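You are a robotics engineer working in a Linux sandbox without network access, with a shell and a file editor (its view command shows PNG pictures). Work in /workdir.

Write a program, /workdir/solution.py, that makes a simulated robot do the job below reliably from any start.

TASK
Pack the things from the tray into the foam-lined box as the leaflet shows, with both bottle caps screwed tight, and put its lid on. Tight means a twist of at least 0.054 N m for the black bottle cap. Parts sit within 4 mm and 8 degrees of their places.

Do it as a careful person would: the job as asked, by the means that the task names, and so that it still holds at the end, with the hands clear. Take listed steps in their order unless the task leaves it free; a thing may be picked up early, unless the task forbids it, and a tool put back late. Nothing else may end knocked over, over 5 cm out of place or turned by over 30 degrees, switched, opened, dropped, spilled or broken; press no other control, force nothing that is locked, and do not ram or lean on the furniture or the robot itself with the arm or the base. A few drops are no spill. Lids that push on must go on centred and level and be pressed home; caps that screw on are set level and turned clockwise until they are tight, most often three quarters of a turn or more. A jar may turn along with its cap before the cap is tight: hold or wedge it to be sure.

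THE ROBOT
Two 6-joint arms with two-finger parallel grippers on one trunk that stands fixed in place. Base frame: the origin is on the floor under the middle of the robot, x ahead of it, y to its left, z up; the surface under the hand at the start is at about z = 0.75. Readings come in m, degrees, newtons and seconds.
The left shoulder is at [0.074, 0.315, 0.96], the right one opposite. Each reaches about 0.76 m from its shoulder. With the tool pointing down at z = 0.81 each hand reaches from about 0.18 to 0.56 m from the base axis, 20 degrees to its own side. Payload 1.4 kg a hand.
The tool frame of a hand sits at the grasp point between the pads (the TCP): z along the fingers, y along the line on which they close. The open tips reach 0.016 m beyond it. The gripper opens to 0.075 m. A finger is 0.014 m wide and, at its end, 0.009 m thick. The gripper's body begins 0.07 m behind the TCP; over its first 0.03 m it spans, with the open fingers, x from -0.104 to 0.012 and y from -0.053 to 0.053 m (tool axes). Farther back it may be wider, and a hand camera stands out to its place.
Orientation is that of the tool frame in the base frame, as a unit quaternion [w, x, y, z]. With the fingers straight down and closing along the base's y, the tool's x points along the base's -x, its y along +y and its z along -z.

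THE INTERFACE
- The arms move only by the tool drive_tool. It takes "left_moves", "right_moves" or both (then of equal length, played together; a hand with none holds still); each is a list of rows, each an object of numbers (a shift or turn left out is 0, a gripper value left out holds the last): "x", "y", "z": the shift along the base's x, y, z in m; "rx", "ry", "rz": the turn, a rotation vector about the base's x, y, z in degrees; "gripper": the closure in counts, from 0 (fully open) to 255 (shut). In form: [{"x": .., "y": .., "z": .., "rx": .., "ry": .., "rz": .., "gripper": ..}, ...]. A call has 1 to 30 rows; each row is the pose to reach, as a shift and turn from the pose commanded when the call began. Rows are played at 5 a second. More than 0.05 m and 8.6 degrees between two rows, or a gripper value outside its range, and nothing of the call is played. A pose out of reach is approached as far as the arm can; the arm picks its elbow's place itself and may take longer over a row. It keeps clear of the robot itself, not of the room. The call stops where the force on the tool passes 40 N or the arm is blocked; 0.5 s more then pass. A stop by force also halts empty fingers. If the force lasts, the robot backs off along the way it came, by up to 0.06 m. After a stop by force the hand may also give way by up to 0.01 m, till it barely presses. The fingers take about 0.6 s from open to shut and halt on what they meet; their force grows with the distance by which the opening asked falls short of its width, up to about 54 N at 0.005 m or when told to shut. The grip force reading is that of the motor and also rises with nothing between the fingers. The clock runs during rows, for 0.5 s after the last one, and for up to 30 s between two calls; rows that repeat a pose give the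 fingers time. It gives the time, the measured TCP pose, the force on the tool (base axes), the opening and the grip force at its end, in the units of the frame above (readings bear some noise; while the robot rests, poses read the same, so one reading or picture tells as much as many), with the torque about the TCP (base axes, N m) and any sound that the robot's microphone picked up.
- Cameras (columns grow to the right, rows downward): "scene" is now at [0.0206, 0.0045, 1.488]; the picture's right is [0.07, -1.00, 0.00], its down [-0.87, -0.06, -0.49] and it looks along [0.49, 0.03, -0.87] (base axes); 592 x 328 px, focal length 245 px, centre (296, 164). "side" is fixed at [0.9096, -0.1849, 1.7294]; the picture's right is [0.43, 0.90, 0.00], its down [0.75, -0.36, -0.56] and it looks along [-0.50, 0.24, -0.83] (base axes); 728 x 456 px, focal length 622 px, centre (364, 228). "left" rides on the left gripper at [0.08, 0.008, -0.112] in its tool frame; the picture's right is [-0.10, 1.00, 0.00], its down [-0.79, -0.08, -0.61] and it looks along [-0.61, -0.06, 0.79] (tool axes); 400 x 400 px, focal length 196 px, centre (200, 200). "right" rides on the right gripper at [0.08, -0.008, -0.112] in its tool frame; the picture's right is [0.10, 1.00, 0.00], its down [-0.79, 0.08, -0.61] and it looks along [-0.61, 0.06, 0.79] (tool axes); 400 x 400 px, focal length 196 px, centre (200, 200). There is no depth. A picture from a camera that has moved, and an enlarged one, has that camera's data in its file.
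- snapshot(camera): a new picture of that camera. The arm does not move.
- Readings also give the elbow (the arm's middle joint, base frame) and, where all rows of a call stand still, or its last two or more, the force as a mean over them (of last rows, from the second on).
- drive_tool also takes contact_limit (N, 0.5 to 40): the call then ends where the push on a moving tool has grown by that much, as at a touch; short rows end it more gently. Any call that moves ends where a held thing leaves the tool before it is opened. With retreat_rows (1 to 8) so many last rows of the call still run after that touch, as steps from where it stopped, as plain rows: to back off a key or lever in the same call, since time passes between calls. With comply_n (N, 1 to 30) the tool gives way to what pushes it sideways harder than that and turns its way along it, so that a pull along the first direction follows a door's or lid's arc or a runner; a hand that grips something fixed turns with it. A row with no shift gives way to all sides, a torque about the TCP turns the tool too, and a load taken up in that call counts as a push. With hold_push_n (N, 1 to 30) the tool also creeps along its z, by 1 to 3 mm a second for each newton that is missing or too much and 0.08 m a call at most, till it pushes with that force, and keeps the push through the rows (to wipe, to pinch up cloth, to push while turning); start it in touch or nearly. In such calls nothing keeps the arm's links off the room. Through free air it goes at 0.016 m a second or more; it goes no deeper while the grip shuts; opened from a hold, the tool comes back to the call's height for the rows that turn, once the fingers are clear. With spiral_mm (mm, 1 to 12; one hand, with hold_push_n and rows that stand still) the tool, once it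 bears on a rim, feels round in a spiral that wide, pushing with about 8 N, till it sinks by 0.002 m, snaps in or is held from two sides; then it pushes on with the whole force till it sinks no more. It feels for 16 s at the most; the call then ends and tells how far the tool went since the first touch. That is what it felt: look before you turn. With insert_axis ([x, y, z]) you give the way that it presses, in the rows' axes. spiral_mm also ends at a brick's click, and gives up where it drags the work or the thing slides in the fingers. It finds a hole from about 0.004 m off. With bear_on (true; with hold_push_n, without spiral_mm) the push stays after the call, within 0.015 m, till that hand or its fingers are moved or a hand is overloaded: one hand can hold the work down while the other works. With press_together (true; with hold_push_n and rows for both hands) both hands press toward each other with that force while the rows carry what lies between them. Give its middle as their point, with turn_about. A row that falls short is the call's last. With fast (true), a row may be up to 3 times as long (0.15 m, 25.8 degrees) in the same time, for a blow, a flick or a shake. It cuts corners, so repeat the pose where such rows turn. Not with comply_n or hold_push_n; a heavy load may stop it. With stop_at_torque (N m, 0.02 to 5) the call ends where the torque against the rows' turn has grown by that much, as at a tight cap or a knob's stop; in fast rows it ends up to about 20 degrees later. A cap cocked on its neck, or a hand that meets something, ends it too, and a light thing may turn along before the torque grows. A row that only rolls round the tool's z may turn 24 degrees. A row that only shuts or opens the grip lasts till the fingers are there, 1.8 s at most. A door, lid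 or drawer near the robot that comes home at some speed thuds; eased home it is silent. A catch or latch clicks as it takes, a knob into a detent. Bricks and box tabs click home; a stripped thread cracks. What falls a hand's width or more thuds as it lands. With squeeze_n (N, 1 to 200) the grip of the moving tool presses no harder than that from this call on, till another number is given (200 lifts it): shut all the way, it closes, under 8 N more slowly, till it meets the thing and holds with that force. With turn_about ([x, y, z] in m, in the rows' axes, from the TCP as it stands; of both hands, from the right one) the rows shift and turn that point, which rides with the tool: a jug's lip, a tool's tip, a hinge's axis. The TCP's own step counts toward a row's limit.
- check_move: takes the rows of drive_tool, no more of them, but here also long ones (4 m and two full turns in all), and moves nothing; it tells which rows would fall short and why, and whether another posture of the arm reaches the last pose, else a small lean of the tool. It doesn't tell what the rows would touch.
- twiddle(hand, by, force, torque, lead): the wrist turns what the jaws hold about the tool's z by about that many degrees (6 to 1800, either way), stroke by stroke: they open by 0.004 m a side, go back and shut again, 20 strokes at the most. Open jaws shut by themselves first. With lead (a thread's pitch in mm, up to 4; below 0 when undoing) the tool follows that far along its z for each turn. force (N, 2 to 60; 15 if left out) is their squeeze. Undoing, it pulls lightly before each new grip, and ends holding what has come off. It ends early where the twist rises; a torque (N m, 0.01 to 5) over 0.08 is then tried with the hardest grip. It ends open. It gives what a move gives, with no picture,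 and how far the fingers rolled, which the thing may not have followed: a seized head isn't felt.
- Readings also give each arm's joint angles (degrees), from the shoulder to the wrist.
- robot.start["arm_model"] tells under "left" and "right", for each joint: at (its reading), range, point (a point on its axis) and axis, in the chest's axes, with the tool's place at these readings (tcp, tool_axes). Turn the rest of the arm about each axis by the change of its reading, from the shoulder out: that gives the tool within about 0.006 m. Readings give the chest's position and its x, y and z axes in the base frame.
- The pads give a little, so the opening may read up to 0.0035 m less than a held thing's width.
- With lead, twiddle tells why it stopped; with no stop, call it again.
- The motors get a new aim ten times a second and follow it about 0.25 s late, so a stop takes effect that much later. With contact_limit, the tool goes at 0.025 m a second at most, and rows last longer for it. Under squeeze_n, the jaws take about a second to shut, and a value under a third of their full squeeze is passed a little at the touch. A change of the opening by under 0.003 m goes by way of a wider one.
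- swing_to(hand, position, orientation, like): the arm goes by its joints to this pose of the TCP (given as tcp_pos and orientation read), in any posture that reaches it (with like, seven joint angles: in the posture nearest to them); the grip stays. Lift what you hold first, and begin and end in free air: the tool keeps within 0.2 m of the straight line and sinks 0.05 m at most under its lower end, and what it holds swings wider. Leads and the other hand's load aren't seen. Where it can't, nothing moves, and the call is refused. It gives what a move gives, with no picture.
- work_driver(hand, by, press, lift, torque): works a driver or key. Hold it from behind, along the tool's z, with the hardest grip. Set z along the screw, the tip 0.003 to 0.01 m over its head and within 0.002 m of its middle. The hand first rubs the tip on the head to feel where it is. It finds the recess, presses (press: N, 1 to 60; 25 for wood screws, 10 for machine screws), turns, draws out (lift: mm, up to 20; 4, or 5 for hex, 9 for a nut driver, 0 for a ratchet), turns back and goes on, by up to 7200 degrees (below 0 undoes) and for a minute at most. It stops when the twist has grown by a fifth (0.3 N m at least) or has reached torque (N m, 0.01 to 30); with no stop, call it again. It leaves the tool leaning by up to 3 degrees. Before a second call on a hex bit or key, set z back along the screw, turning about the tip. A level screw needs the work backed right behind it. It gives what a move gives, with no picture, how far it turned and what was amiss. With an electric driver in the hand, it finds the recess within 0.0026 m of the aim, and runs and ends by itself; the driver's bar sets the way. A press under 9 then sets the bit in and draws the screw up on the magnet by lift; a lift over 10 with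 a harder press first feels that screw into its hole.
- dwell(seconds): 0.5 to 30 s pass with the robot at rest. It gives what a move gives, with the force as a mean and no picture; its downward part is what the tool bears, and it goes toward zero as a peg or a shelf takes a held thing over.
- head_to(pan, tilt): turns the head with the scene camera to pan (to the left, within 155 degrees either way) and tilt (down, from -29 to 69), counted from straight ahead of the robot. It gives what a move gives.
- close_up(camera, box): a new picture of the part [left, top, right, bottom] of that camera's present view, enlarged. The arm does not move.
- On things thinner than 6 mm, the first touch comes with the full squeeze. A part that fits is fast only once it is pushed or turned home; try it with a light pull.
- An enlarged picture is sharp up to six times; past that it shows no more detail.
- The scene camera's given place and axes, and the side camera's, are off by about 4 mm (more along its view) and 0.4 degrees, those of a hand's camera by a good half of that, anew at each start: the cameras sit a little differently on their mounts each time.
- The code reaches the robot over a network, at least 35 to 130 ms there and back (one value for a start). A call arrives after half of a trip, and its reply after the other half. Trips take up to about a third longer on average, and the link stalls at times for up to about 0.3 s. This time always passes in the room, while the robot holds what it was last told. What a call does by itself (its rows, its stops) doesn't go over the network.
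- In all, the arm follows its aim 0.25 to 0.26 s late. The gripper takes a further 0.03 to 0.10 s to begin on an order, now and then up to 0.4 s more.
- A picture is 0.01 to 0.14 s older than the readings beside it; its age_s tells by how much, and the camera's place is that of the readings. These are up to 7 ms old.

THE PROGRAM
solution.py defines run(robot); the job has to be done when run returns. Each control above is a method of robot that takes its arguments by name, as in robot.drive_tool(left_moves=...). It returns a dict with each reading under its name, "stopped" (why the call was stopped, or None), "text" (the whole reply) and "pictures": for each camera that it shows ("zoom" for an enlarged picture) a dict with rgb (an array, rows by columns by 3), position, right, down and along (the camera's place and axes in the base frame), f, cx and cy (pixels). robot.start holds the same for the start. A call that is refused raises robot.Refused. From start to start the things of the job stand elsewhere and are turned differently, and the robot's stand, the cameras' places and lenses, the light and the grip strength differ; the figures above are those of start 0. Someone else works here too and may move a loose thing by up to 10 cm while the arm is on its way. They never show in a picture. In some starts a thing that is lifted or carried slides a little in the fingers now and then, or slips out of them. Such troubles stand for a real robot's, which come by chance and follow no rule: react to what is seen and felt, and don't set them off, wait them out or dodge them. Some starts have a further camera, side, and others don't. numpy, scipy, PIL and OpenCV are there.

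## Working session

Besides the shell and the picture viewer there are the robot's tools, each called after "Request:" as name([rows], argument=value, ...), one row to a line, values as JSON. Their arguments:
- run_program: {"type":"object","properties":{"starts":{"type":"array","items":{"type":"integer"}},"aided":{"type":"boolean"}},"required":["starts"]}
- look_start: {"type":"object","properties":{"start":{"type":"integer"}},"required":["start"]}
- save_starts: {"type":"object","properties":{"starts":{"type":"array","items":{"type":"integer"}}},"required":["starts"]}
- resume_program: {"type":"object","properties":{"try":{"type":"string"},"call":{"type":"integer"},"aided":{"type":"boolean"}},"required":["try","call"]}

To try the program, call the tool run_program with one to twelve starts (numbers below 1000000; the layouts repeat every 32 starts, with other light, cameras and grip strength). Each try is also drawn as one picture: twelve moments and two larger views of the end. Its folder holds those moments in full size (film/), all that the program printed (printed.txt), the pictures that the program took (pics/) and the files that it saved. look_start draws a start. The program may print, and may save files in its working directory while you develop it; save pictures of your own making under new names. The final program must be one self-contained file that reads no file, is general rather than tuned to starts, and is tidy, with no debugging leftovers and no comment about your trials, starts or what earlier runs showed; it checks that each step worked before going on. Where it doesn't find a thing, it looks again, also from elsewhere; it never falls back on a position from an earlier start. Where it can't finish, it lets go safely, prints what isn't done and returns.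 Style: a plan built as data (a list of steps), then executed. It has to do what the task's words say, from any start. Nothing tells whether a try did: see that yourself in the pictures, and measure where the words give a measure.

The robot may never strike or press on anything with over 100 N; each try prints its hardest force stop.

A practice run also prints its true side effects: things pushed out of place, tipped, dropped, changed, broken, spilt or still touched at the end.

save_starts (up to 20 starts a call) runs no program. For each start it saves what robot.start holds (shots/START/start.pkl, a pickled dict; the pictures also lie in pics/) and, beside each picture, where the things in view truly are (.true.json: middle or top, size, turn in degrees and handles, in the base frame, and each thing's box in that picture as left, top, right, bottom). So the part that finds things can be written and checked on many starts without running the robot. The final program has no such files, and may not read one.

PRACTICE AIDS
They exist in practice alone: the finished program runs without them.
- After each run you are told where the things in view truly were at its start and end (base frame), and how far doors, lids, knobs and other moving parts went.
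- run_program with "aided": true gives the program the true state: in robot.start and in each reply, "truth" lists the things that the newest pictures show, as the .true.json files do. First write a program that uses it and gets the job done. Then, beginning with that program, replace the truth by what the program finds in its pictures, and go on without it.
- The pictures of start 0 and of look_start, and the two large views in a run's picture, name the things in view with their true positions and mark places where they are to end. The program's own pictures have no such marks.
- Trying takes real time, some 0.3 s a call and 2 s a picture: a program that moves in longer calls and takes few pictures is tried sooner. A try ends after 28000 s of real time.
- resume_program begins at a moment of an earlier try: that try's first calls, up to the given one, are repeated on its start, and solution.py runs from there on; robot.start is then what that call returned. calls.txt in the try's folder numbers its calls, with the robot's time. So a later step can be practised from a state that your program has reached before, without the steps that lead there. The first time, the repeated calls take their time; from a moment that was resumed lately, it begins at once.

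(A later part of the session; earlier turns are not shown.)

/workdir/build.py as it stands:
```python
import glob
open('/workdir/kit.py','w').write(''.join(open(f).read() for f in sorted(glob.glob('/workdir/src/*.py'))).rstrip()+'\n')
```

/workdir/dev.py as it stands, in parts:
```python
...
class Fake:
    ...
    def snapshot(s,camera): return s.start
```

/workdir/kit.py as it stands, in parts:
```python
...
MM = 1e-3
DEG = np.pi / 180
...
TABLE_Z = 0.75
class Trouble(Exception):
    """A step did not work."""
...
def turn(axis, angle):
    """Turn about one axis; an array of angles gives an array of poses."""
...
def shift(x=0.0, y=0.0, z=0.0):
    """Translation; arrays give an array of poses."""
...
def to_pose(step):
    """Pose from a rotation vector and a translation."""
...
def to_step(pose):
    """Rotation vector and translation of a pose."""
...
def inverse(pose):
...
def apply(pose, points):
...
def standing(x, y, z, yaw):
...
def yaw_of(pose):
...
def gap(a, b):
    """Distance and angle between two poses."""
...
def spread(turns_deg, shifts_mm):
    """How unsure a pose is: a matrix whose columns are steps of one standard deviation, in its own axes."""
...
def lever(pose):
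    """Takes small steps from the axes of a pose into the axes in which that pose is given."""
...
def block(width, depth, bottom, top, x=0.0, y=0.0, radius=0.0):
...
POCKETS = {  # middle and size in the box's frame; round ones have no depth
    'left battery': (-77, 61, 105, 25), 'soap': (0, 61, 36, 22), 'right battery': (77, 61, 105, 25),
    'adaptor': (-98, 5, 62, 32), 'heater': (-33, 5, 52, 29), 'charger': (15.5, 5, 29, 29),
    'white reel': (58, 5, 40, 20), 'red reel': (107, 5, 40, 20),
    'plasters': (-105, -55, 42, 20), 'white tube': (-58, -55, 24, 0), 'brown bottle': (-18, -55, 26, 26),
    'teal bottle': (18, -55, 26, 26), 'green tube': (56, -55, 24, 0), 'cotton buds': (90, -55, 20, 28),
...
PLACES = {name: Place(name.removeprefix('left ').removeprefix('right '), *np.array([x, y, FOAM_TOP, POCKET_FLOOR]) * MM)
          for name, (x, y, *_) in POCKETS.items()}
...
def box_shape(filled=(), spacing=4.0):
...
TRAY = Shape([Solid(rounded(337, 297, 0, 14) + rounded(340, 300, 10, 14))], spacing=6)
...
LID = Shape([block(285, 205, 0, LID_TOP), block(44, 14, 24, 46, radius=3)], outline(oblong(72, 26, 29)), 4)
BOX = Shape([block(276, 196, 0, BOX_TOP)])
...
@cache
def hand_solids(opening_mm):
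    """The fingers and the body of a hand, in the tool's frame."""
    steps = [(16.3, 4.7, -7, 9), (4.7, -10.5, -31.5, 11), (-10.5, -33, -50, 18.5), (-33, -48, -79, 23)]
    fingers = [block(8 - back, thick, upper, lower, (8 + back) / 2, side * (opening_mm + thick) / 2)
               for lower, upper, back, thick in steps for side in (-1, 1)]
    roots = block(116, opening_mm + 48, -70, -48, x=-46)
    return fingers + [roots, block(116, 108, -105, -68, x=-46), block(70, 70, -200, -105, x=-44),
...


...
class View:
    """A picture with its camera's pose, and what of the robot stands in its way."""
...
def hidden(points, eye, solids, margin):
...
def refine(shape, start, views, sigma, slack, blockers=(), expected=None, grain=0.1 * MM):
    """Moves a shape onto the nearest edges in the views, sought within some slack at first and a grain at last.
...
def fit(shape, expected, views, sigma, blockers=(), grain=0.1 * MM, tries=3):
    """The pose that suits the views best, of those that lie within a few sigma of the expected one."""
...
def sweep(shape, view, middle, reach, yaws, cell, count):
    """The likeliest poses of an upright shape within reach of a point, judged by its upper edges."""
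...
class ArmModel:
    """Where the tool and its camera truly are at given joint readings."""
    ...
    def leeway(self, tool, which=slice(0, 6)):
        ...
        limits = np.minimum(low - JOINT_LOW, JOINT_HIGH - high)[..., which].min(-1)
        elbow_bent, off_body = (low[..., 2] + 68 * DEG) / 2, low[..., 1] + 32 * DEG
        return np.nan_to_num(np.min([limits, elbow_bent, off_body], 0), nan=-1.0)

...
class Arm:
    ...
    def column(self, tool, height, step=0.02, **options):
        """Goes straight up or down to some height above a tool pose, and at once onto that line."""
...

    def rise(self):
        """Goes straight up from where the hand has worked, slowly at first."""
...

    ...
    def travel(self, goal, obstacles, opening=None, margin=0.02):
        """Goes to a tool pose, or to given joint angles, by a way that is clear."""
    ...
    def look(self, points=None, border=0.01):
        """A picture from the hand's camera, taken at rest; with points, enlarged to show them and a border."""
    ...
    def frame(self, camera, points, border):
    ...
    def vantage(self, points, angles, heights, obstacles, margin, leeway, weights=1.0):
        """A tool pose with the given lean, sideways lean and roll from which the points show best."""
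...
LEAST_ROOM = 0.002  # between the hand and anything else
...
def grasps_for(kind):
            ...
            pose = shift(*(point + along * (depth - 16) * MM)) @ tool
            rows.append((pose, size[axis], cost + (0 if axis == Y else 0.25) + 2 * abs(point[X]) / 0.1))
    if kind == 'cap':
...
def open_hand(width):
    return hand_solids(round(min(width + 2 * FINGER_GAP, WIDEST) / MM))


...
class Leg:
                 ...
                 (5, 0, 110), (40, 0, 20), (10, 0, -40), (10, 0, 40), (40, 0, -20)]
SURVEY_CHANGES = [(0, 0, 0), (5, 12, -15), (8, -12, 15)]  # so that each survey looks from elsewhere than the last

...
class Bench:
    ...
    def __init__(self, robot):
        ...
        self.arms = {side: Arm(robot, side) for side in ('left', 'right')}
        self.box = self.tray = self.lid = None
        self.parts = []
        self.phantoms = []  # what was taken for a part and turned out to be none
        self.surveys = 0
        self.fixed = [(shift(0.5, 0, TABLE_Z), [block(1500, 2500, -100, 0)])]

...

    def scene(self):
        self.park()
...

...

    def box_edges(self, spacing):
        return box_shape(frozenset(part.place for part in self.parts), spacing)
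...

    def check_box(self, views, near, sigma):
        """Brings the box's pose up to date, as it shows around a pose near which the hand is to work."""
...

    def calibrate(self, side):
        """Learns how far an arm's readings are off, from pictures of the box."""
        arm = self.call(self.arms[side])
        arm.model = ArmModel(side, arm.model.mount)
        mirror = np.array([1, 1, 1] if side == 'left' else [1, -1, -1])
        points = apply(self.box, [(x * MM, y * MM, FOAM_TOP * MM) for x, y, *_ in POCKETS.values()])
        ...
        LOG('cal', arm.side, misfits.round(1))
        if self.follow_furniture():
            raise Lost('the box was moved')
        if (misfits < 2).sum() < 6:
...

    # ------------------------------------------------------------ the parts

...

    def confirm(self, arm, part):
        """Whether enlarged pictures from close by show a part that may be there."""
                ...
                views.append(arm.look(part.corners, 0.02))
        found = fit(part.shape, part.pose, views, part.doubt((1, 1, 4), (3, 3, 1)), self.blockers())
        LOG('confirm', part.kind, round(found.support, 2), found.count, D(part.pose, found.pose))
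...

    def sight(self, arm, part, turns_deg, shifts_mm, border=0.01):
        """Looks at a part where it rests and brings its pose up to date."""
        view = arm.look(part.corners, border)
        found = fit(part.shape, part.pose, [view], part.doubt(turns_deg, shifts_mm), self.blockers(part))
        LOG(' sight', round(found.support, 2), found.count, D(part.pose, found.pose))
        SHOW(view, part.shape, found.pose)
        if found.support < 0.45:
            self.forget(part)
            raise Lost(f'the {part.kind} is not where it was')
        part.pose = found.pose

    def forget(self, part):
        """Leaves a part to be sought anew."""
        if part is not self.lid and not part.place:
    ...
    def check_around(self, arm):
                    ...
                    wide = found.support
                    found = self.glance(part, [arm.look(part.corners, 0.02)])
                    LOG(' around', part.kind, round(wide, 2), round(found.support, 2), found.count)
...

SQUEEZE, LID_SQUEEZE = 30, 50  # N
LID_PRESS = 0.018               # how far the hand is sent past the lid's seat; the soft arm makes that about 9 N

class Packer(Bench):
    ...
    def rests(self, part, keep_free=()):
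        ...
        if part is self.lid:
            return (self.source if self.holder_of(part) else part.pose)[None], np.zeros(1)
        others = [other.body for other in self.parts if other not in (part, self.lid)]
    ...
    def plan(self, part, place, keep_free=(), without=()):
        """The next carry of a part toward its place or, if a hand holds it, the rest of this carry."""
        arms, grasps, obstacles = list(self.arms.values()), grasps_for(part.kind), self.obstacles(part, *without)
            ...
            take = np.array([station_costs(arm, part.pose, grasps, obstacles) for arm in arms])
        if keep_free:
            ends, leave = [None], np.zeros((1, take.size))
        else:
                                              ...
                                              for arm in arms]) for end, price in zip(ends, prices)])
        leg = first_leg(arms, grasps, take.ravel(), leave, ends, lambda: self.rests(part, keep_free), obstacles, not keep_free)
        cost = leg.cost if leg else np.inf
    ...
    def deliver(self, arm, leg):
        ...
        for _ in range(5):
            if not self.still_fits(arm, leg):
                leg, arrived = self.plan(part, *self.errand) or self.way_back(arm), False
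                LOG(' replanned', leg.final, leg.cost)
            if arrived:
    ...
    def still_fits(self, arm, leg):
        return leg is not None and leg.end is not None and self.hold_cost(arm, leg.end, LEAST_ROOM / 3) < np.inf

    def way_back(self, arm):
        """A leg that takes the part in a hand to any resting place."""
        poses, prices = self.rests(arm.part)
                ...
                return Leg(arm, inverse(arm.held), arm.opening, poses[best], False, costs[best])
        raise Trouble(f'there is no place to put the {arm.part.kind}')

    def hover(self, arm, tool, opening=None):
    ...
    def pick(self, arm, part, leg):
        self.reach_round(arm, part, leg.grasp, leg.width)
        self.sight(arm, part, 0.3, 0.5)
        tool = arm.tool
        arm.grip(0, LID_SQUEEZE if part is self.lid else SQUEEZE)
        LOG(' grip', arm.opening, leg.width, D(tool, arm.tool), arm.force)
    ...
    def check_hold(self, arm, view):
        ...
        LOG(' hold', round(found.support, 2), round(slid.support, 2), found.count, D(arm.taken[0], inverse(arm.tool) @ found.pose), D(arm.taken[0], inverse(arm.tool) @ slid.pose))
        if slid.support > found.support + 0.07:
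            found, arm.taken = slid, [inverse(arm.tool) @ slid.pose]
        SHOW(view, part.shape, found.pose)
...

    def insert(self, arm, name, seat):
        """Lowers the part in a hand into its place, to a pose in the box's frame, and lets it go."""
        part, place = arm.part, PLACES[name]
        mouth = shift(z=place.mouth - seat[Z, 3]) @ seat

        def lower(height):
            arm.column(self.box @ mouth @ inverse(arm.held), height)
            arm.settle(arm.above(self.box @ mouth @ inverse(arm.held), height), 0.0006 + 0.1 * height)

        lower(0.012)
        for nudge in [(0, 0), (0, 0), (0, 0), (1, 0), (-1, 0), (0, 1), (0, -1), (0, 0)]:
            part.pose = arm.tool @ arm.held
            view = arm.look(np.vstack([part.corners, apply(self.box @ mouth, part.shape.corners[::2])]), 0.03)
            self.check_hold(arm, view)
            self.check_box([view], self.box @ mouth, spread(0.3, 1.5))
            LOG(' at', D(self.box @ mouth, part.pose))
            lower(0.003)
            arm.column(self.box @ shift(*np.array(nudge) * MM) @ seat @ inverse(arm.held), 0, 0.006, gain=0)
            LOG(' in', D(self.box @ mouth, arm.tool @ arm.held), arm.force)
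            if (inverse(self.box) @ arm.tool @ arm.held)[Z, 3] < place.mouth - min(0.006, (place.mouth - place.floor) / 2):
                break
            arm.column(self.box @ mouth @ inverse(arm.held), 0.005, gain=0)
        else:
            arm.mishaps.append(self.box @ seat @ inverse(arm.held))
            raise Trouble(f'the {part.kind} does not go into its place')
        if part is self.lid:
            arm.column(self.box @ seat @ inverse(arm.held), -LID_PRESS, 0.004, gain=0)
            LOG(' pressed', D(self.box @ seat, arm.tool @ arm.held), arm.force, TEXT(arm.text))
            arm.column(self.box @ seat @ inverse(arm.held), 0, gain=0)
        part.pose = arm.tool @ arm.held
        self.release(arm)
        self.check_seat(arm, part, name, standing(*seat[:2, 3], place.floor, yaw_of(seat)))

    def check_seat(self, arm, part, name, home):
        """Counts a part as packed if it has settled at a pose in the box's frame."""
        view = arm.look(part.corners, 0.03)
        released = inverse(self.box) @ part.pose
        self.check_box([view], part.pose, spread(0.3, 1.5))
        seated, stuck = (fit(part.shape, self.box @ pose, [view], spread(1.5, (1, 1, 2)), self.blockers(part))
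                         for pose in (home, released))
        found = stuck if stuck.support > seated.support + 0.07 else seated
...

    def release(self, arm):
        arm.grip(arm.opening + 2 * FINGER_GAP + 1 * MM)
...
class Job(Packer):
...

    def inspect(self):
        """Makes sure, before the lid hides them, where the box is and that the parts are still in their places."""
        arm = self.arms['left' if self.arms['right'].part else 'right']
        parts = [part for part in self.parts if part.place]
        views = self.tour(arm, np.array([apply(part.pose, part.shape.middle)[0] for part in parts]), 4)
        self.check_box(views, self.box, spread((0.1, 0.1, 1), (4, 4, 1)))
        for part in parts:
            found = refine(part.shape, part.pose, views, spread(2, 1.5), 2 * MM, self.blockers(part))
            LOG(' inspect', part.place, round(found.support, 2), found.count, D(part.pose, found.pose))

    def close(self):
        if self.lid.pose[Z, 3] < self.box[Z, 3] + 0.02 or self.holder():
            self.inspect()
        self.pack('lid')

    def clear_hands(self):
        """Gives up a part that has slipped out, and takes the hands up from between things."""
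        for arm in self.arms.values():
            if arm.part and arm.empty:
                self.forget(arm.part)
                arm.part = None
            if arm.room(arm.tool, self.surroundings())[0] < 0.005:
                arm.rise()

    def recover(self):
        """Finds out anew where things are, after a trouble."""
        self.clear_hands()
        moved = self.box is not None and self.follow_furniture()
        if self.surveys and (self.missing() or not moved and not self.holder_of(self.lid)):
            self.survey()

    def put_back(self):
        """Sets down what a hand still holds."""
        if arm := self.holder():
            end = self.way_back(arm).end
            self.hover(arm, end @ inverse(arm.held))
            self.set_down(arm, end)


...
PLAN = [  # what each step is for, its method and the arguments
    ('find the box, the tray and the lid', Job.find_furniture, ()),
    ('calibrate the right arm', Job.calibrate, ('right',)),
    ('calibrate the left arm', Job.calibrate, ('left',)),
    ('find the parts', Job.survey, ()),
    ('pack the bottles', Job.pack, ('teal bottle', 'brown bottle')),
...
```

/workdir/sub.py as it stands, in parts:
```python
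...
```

```bash
cd /workdir; cp -r src src_v2; cat > e3.py <<'E'
from sub import *
sub(50,"(low[..., 2] + 68 * DEG) / 2","(low[..., 2] + 60 * DEG) / 2")
sub(55,'''    def rise(self):''','''    def ease(self, tool, *heights):
        """Steps down toward a tool pose. As no joint has to turn back, the hand keeps well to its line."""
        for height in heights:
            way = self.tool[Z, 3] - tool[Z, 3] - height
            if way > 0.0015:
                self.column(tool, height, max(way / 3.5, 0.0015), gain=0.6)

    def rise(self):''')
sub(30,'''def hand_solids(opening_mm):
    """The fingers and the body of a hand, in the tool's frame."""
    steps = [(16.3, 4.7, -7, 9), (4.7, -10.5, -31.5, 11), (-10.5, -33, -50, 18.5), (-33, -48, -79, 23)]
    fingers = [block(8 - back, thick, upper, lower, (8 + back) / 2, side * (opening_mm + thick) / 2)
               for lower, upper, back, thick in steps for side in (-1, 1)]
''','''def hand_solids(opening_mm, filled=False):
    """The fingers and the body of a hand, in the tool's frame; if filled, with the room between the fingers' backs."""
    steps = [(16.3, 4.7, -7, 9), (4.7, -10.5, -31.5, 11), (-10.5, -33, -50, 18.5), (-33, -48, -79, 23)]
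    fingers = [block(8 - back, thick, upper, lower, (8 + back) / 2, side * (opening_mm + thick) / 2)
               for lower, upper, back, thick in steps for side in (-1, 1)]
    if filled:
        fingers[2:] = [block(8 - back, opening_mm + 2 * thick, upper, lower, (8 + back) / 2)
                       for lower, upper, back, thick in steps[1:]]
''')
sub(60,"WIDEST) / MM))","WIDEST) / MM), True)")
sub(60,"+ 2 * abs(point[X]) / 0.1))","+ (point[X] / 0.022) ** 2))")

# ---- furniture
between(70,"    def scene(self):","    def box_edges(self",'''    def overview(self, camera):
        self.park()
        return View(self.robot.snapshot(camera=camera)['pictures'][camera])

    def spot(self, shape, views, middle, reach, yaws, other_than=()):
        """Finds a large thing that stands level, within some reach of a point."""
        guesses = [guess for view in views for guess in sweep(shape, view, middle, reach, yaws, 4 * MM, 6)]
        fits = [refine(shape, guess, views, spread((0, 0, 5), (20, 20, 3)), 4 * MM) for guess in guesses]
        found = max(fits, key=lambda one: one.support * one.count / (one.count + 50)
                    - any(np.less(gap(one.pose, pose), (0.02, 10 * DEG)).all() for pose in other_than))
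        LOG('spot', round(found.support, 2), found.count, found.pose[:3, 3], yaw_of(found.pose) / DEG)
        return found

    def prepare(self):
        """Finds the box and the tray with a fixed camera, and calibrates both arms against the box."""
        shape, sightings = box_shape(spacing=6), []
        for camera in ('scene', 'side'):
            if camera in self.robot.start['pictures'] and all(found.support < 0.7 for found, *_ in sightings):
                view = self.overview(camera)
                found = self.spot(shape, [view], (0.42, -0.05, TABLE_Z), (0.25, 0.35), np.r_[FACING, FACING + np.pi], self.false_boxes)
                sightings.append((found, camera, view))
        found, camera, view = max(sightings, key=lambda sighting: sighting[0].support)
        self.box = on_table(found.pose)
        self.tray = on_table(self.spot(TRAY, [view], self.box[:3, 3] + [0.05, 0.33, 0], (0.15, 0.13), np.arange(-15, 16, 1.5) * DEG).pose)
        behind = apply(self.box, BOX.corners)[:, X].max()
        leaflet = shift(behind, self.tray[Y, 3] - 0.18, TABLE_Z) @ turn(Y, 25 * DEG)
        self.fixed[1:] = [(leaflet, [block(400, 500, 0, 320, x=200, y=-250)])]
        for side in ('right', 'left'):
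            good = self.calibrate(self.arms[side])
            again = refine(shape, found.pose, [self.overview(camera)], spread(0.05, 0.3), 1 * MM)
            LOG('still', round(found.support, 2), round(again.support, 2))
            if again.support < found.support - 0.07:
                raise Lost('the box was moved')
            if not good:
                self.false_boxes = [self.box]
                raise Trouble(f'the {side} camera has not seen enough of the box')

    def look_about(self, arm, middle):
        """Pictures from a hand's camera of what lies round a point."""
        return self.tour(arm, grid(shift(*middle), (-0.18, 0.181), (-0.18, 0.181), 0.06).reshape(-1, 3) + [0, 0, 0.04], 3)

    def find_lid(self):
        """Finds the lid on the table: near its last place or, at first, on the right of the box."""
        middle = self.lid_place[:3, 3] if self.lid else self.box[:3, 3] - [0, 0.35, 0]
        found = self.spot(LID, self.look_about(self.arms['right'], middle), middle, (0.2, 0.2), np.arange(-180, 0, 2.5) * DEG)
        if found.support < 0.5:
            raise Trouble('the lid was not found')
        if not self.lid:
            self.lid = Part('lid', None)
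            self.parts.append(self.lid)
        self.lid.pose = self.lid_place = on_table(found.pose)

    def follow_box(self):
        """Finds the box anew; tells whether it has been moved."""
        views = self.look_about(self.arms['left' if self.arms['right'].part else 'right'], self.box[:3, 3])
        found = self.spot(self.box_edges(6), views, self.box[:3, 3], (0.14, 0.14), yaw_of(self.box) + np.arange(-45, 46, 2.5) * DEG)
        LOG('follow', D(self.box, found.pose))
        if found.support < 0.5:
            raise Trouble('the box was not found')
        before = self.box
        self.move_box(on_table(found.pose))
        return gap(before, self.box)[0] > 0.008

''')
sub(70,'''        self.box = self.tray = self.lid = None
''','''        self.box = self.tray = self.lid = None
        self.lid_place = None   # where the lid lay on the table
        self.false_boxes = []
''')
sub(70,'''SURVEY_CHANGES = [''','''FACING = np.arange(-125, -54, 2.5) * DEG    # how the box may be turned, or its opposite
SURVEY_CHANGES = [''')
sub(70,'''    def calibrate(self, side):
        """Learns how far an arm's readings are off, from pictures of the box."""
        arm = self.call(self.arms[side])
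        arm.model = ArmModel(side, arm.model.mount)
        mirror = np.array([1, 1, 1] if side == 'left' else [1, -1, -1])''','''    def calibrate(self, arm):
        """Learns how far an arm's readings are off, from pictures of the box; tells whether enough of them agree."""
        self.call(arm).model = ArmModel(arm.side, arm.model.mount)
        mirror = np.array([1, 1, 1] if arm.side == 'left' else [1, -1, -1])''')
between(70,"        if self.follow_furniture():\n            raise Lost('the box was moved')","    # ------------------------------------------------------------ the parts",'''        return (misfits < 2).sum() >= 6

''')
between(70,"    def confirm(self","        found = fit(part.shape, part.pose, views, part.doubt((1, 1, 4)",'''    def study(self, arm, part):
        """Enlarged pictures of a part from three sides."""
        views = []
        for angles in SURVEY_ANGLES[:6]:
            tool = self.call(arm).vantage(part.corners, angles, [0.87, 0.9, 0.93], self.surroundings(), 0.025, 4 * DEG)
            if tool is not None and len(views) < 3:
                arm.travel(tool, self.surroundings())
                views.append(arm.look(part.corners, 0.02))
        return views

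    def confirm(self, arm, part):
        """Whether pictures from close by show a part that may be there."""
        views = self.study(arm, part)
''')
between(70,"    def sight(self","    def forget(self",'''    def sight(self, arm, part, turns_deg, shifts_mm, border=0.01):
        """Looks at a part where it rests and brings its pose up to date, unless it is hidden."""
        view = arm.look(part.corners, border)
        found = fit(part.shape, part.pose, [view], part.doubt(turns_deg, shifts_mm), self.blockers(part))
        LOG(' sight', round(found.support, 2), found.count, D(part.pose, found.pose))
        SHOW(view, part.shape, found.pose)
        if found.support > 0.36 and found.count > 15:
            part.pose = found.pose
        elif found.count > 30:
            self.forget(part)
            raise Lost(f'the {part.kind} is not where it was')

''')
sub(70,"found = self.glance(part, [arm.look(part.corners, 0.02)])","view_of_it = arm.look(part.corners, 0.02)\n                    found = fit(part.shape, part.pose, [view_of_it], part.doubt((0.5, 0.5, 3), (3, 3, 2)), self.blockers(part))")

# ---- carrying
sub(75,'''SQUEEZE, LID_SQUEEZE = 30, 50  # N
''','''SQUEEZE, FIRM_SQUEEZE = 30, 50  # N
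HEAVY = ('battery', 'adaptor', 'heater', 'lid')
PROBE = 0.014                   # how far a part is sent into its place, to feel whether it enters
''')
sub(75,"LID_SQUEEZE if part is self.lid else SQUEEZE","FIRM_SQUEEZE if part.kind in HEAVY else SQUEEZE")
sub(75,"return (self.source if self.holder_of(part) else part.pose)[None], np.zeros(1)","return self.lid_place[None], np.zeros(1)")
sub(75,'''"""The next carry of a part toward its place or, if a hand holds it, the rest of this carry."""''','''"""The next carry of a part toward its place (with none: aside) or, if a hand holds it, the rest of this carry."""''')
sub(75,"        if keep_free:\n","        if place is None:\n")
sub(75,"obstacles, not keep_free)","obstacles, bool(place))")
sub(75,'''        raise Trouble(f'there is no place to put the {arm.part.kind}')
''','''        return Leg(arm, inverse(arm.held), arm.opening, self.source, False, np.inf)
''')
sub(75,'''"""A leg that takes the part in a hand to any resting place."""''','''"""A leg that takes the part in a hand to any resting place, or else to where it was taken."""''')
sub(75,'''            if not self.still_fits(arm, leg):
                leg, arrived = self.plan(part, *self.errand) or self.way_back(arm), False
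''','''            if not self.still_fits(arm, leg):
                leg, arrived = self.plan(part, *self.errand) or self.way_back(arm), False
''')
sub(75,"return leg is not None and leg.end is not None and self.hold_cost(arm, leg.end, LEAST_ROOM / 3) < np.inf",
 "return leg is not None and leg.end is not None and (leg.end is self.source or self.hold_cost(arm, leg.end, LEAST_ROOM / 3) < np.inf)")
sub(75,'''        self.sight(arm, part, 0.3, 0.5)
        tool = arm.tool
''','''        found = fit(part.shape, part.pose, [arm.look(part.corners)], part.doubt(0.3, 0.5), self.blockers(part))
        LOG(' last sight', round(found.support, 2), found.count, D(part.pose, found.pose))
        part.pose, tool = found.pose if found.support > 0.4 else part.pose, arm.tool
''')
sub(75,"        if slid.support > found.support + 0.07:\n","        if slid.support > found.support + (0.25 if part.kind == 'cap' else 0.1):\n")
between(75,"    def insert(self","    def release(self",'''    def insert(self, arm, name, seat):
        """Lowers the part in a hand into its place, to a pose in the box's frame, and lets it go."""
        part, place = arm.part, PLACES[name]
        depth = place.mouth - seat[Z, 3]
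        mouth, probe = shift(z=depth) @ seat, min(depth, PROBE)
        arm.ease(self.box @ mouth @ inverse(arm.held), 0.028, 0.018)
        view = self.look_at_mouth(arm, mouth)
        self.check_hold(arm, view)
        self.check_box([view], self.box @ mouth, spread(0.3, 1.5))
        tool = self.box @ mouth @ inverse(arm.held)
        arm.ease(tool, 0.012, 0.008, 0.004)
        LOG(' at', D(self.box @ mouth, arm.tool @ arm.held))
        for hop in range(14):
            arm.column(tool, -probe, 0.005, gain=0)
            LOG(' in', D(self.box @ mouth, arm.tool @ arm.held), arm.force)
            if arm.tool[Z, 3] < tool[Z, 3] - 0.6 * probe:
                break
            aside = 0.25 * MM * max(hop - 1, 0) * np.array([np.cos(2.4 * hop), np.sin(2.4 * hop)])
            blocked, tool = tool, self.corrected(arm, tool, shift(*aside) @ mouth)
            arm.column(blocked, 0.016, gain=0)
            arm.column(tool, 0.006, 0.004, gain=0)
        else:
            arm.mishaps.append(self.box @ seat @ inverse(arm.held))
            raise Trouble(f'the {part.kind} does not go into its place')
        if part is self.lid:
            arm.column(tool, -depth - LID_PRESS, 0.004, gain=0)
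            LOG(' pressed', D(self.box @ seat, arm.tool @ arm.held), arm.force, TEXT(arm.text))
        if depth > probe:
            arm.column(tool, -depth, 0.004, gain=0)
            LOG(' down to', D(self.box @ seat, arm.tool @ arm.held), arm.force)
        part.pose = arm.tool @ arm.held
        self.release(arm)
        view = arm.look(part.corners, 0.03)
        self.check_box([view], part.pose, spread(0.4, (2.5, 2.5, 1.5)))
        self.check_seat(arm, part, name, standing(*seat[:2, 3], place.floor, yaw_of(seat)), [view])

    def look_at_mouth(self, arm, mouth):
        part = arm.part
        part.pose = arm.tool @ arm.held
        return arm.look(np.vstack([part.corners, apply(self.box @ mouth, part.shape.corners[::2])]), 0.03)

    def corrected(self, arm, tool, mouth):
        """A better aim for a hand whose part has come to rest on the rim of its place.

        That the part touches the rim tells its distance from the camera, so one picture shows how far off it is.
        """
        part, view = arm.part, self.look_at_mouth(arm, mouth)
        if arm.empty:
            raise Lost(f'the {part.kind} has slipped out of the fingers')
        box = self.fit_box([view], self.box @ mouth, spread(0.5, (2, 2, 3)))
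        resting = shift(z=(box @ mouth - part.pose)[Z, 3]) @ part.pose
        found = fit(part.shape, resting, [view], spread(25 * np.linalg.norm(part.shape.size), (2.5, 2.5, 0.5)),
                    [(box, box_shape().solids[:4])])
        SHOW(view, part.shape, found.pose)
        LOG(' rests', round(found.support, 2), found.count, D(box @ mouth, found.pose), D(resting, found.pose))
        arm.held = inverse(arm.tool) @ found.pose
        arm.taken, miss = [arm.held], to_step(inverse(box @ mouth) @ found.pose)
        tool = self.box @ mouth @ to_pose(-miss * [0.6, 0.6, 0.6, 0.85, 0.85, 0]) @ inverse(self.box @ mouth) @ tool
        return shift(z=(self.box @ mouth - tool @ arm.held)[Z, 3]) @ tool

    def sits(self, part, place, home, views):
        """Whether the views show a part at home in its place, rather than caught on the way there. Its pose is kept."""
        depth, blockers = place.mouth - place.floor, self.blockers(part)
        tilts = np.minimum(0.6 * depth / part.shape.size[[Y, X]] / DEG, (4, 8))
        seated = fit(part.shape, home, views, spread(1.5, (1, 1, 2)), blockers)
        stuck = max((fit(part.shape, shift(z=share * depth) @ home, views, spread((*tilts, 2), (2.5, 2, 0.2 * depth / MM)), blockers)
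                     for share in (0.4, 0.9)), key=lambda one: one.support)
        found = stuck if stuck.support > seated.support + 0.07 else seated
        LOG(' seated', part.kind, round(seated.support, 2), round(stuck.support, 2), seated.count, D(home, seated.pose), D(home, stuck.pose))
        SHOW(views[0], part.shape, found.pose)
        part.pose = found.pose if found.support > 0.45 else None
        high = (apply(found.pose, part.shape.corners) - apply(home, part.shape.corners))[:, Z].max()
        return found.support > 0.45 and high < (0.003 if part is self.lid else 0.005)

    def check_seat(self, arm, part, name, home, views):
        """Counts a part as packed if it has settled at a pose in the box's frame; in doubt it looks from all sides."""
        part.place, place = None, PLACES[name]
        if not self.sits(part, place, self.box @ home, views):
            part.pose = shift(z=(place.mouth - place.floor) / 2) @ self.box @ home
            if not self.sits(part, place, self.box @ home, self.study(arm, part)):
                if part.pose is None:
                    part.pose = self.box @ home
                    self.forget(part)
                raise Trouble(f'the {part.kind} is not in its place')
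        part.pose, part.place = self.box @ home, name

''')
between(70,"    def check_box(self","    def calibrate(self",'''    def fit_box(self, views, near, sigma):
        """The box's pose as it shows round a pose near which the hand is to work."""
        found = fit(self.box_edges(3), self.box, views, lever(inverse(self.box) @ near) @ sigma, self.blockers()[1:])
        LOG(' box', round(found.support, 2), found.count, D(near, found.pose @ inverse(self.box) @ near))
        [SHOW(view, box_shape(), found.pose) for view in views]
        if found.count > 25 and found.support < 0.6:
            raise Lost('the box is not where it was')
        return found.pose

    def check_box(self, views, near, sigma):
        self.move_box(self.fit_box(views, near, sigma))

''')

# ---- run
between(80,"    def inspect(self","    def clear_hands(self",'''    def inspect(self):
        """Makes sure, before the lid hides them, where the box is and that the parts are still in their places."""
        arm, parts = self.arms['right'], [part for part in self.parts if part.place]
        views = self.tour(arm, np.array([apply(part.pose, part.shape.middle)[0] for part in parts]), 4)
        self.check_box(views, self.box, spread((0.1, 0.1, 1), (4, 4, 1)))
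        for part in parts:
            found = refine(part.shape, part.pose, views, spread(2, 1.5), 2 * MM, self.blockers(part))
            LOG(' inspect', part.place, round(found.support, 2), found.count, D(part.pose, found.pose))
            if found.count > 60 and found.support < 0.65 and part.kind != 'cap' and 'bottle' not in part.kind:
                self.check_seat(arm, part, part.place, inverse(self.box) @ part.pose, views)

    def close(self):
        self.pack(*POCKETS)
        if not self.holder():
            self.inspect()
        self.pack('lid')

    def uncover(self):
        """Takes a lid that is not home from the box back to the table."""
        self.errand, leg = (None, ()), self.plan(self.lid, None)
        if leg is None:
            raise Trouble('no hand can take the lid')
        self.pick(leg.arm, self.lid, leg)
        self.deliver(leg.arm, leg)

''')
between(80,"    def recover(self","    def put_back(self",'''    def recover(self):
        """Finds out anew where things are, after a trouble."""
        self.clear_hands()
        if not self.surveys:
            return
        if self.loose('lid') and self.lid.pose[Z, 3] > TABLE_Z + 0.04:
            self.uncover()
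        moved = self.follow_box()
        if self.loose('lid') and not self.arms['right'].part:
            self.find_lid()
        if self.missing() or not moved and set(self.loose()) - {self.lid}:
            self.survey()

''')
between(80,"    ('find the box, the tray and the lid'","    ('find the parts'",'''    ('find the box and calibrate the arms', Job.prepare, ()),
    ('find the lid', Job.find_lid, ()),
''')
E
python e3.py && python build.py && python -c "import kit"
```

```text
(no output)
```

```bash
cd /workdir; ls; wc -l src/*.py; cat solution.py | head -20; cat harness.py
```

```text
__pycache__
aided.py
build.py
colours.pkl
dev.py
e1.py
e2.py
e3.py
fitted.pkl
harness.py
k0.py
kit.py
lib.py
mont.py
o1.txt
o2.txt
pics
pnp.pkl
rep.py
rr.py
runs
sets.pkl
sf.py
shots
solution.py
src
src_v1
src_v2
start0
sub.py
t1.py
t10.py
t11.py
t12.py
t13.py
t14.py
t15.py
t16.py
t17.py
t18.py
t19.py
t2.py
t20.py
t21.py
t22.py
t23.py
t24.py
t25.py
t26.py
t27.py
t3.py
t30.py
t31.py
t32.py
t33.py
t34.py
t35.py
t4.py
t40.py
t41.py
t42.py
t43.py
t44.py
t45.py
t46.py
t47.py
t48.py
t5.py
t6.py
t7.py
t8.py
t9.py
truth.py
v
v008.pkl
vis0.py
   161 src/10_geo.py
    99 src/20_shape.py
   105 src/30_cat.py
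   228 src/40_see.py
    38 src/45_room.py
    83 src/50_arm.py
   206 src/55_move.py
   195 src/60_plan.py
   145 src/62_find.py
   351 src/70_job.py
   330 src/75_work.py
   193 src/80_run.py
    20 src/99_dev.py
  2154 total
import sys;sys.path.insert(0,"/workdir")
from harness import *
def run(robot):
    R,LOG=setup(robot);arm=Arm(R,'left')
    for r in (0.47,):
        tool=attitude(arm.model.shoulder,0.06+r,0.3,0.93,15*DEG,0,0)
        arm.drive(subdivide([arm.joints,arm.model.joints(tool)]));arm.settle(tool,0.003)
        LOG('joints',arm.joints/DEG)
        def series(name,f,n=10):
            P=[];Q=[]
            for i in range(n):
                rep=f(i);P.append(rep['left_tcp_pos']);Q.append(rep['left_joint angles'])
            P=np.array(P)*1000;Q=np.array(Q)
            LOG(name,'sd',P.std(0).round(2),Q.std(0).round(2));LOG('   x',(P[:,0]-P[:,0].mean()).round(1));LOG('   y',(P[:,1]-P[:,1].mean()).round(1));LOG('   z',(P[:,2]-P[:,2].mean()).round(1))
        d=lambda rows,**k:R.drive_tool(left_moves=rows,**k)
        for s in (0.1,0.2,0.4,0.8,1.6,3.2):
            series('z step %.1f'%s,lambda i:d([{'z':s*1e-3*(-1)**i}]))
        for s in (0.2,0.5):
            series('y creep %.1f'%s,lambda i:d([{'y':s*1e-3}]))
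        series('slow hop .4',lambda i:d([{'z':z*1e-3} for z in [16,16,16,*np.arange(10,-0.01,-0.4)]]))
import sys,pickle,time,traceback,os
sys.path.insert(0,'/workdir')
os.environ.setdefault('OMP_NUM_THREADS','1');os.environ.setdefault('OPENBLAS_NUM_THREADS','1')
import numpy as np,cv2
cv2.setNumThreads(1)
import kit
from kit import *
np.set_printoptions(precision=3,suppress=True,linewidth=220)
class Rec:
    """Wraps the robot; appends every call and reply to rec.pkl (pictures stay in pics/)."""
    def __init__(s,robot):
        s._r=robot;s.start=robot.start;s.Refused=robot.Refused;s.n=0;s.t=0;s.last=robot.start
        with open('rec.pkl','wb') as f: pickle.dump((0,'start',{},strip(robot.start)),f)
    def __getattr__(s,name):
        if name.startswith('_'): raise AttributeError(name)
        def call(**k):
            r=getattr(s._r,name)(**k);s.n+=1;s.t=r.get('t',s.t);s.last=r
            with open('rec.pkl','ab') as f: pickle.dump((s.n,name,k,strip(r)),f)
            return r
        return call
def strip(r):
    r=dict(r)
    if r.get('pictures'): r['pictures']={c:{k:v for k,v in p.items() if k!='rgb'} for c,p in r['pictures'].items()}
    return r
def setup(robot):
    R=Rec(robot);open('log.txt','w').close();open('views.pkl','wb').close()
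    def LOG(*w):
        with open('log.txt','a') as f: print('[%d %.0fs %.0fc]'%(R.n,R.t,time.process_time()),*w,file=f)
    kit.LOG=LOG
    look=kit.Arm.look
    def logged(s,*a,**k):
        v=look(s,*a,**k);v.n=R.n
        with open('views.pkl','ab') as f: pickle.dump(dict(n=R.n,side=s.side,tag=getattr(R,'__dict__').get('tag'),pose=v.pose,tool=s.tool,opening=s.opening,joints=s.joints,f=v.focal,c=v.centre),f)
        return v
    kit.Arm.look=logged
    return R,LOG
def save(job,name):
    r=job.robot;job.robot=None
    for a in job.arms.values(): a.robot=None
    pickle.dump(job,open(name,'wb'))
    job.robot=r
    for a in job.arms.values(): a.robot=r
def SHOW(view,shape,pose):
    with open('fits.pkl','ab') as f: pickle.dump((getattr(view,'n',0),next((k for k,s in SHAPES.items() if s is shape),'box'),pose),f)
kit.SHOW=SHOW
KIND={'brown bath':'brown bottle','teal mouth':'teal bottle','blue trave':'battery','pink soap ':'soap','black trav':'adaptor','white mat ':'heater','orange cub':'charger','white cabl':'white reel','red cable ':'red reel','white show':'white tube','green hand':'green tube','yellow pla':'plasters','purple cot':'cotton buds','beige thre':'thread'}
def truthparts(T):
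    out=[]
    for t in T:
        k=KIND.get(t['name'][:10])
        if k is None: continue
        p=standing(*t['centre'][:2],t['foot_top_z'][0],t['yaw']*DEG)
        out.append(Part(k,p@postures(SHAPES[k])[1] if t['tilt']>45 else p))
    return out
def load(name,R):
    job=pickle.load(open(name,'rb'));job.robot=R
    for a in job.arms.values(): a.robot=R
    return job
def full(robot,resume=None,first=0):
    R,LOG=setup(robot);attempt=kit.attempt;count=[first]
    def logged(job,title,*actions):
        R.tag=title[:14];LOG('==',title,len(actions))
        try: ok=attempt(job,title,*actions)
        except Exception:
            LOG('CRASH',traceback.format_exc()[-900:]);raise
        if ok and title!='let go':
            count[0]+=1;save(job,f'job{count[0]}.pkl');LOG('saved',count[0])
        return ok
    kit.attempt=logged
    if resume:
        job=load(resume,R);kit.Job=lambda robot:job;kit.PLAN=kit.PLAN[first:]
    kit.run(R)
```

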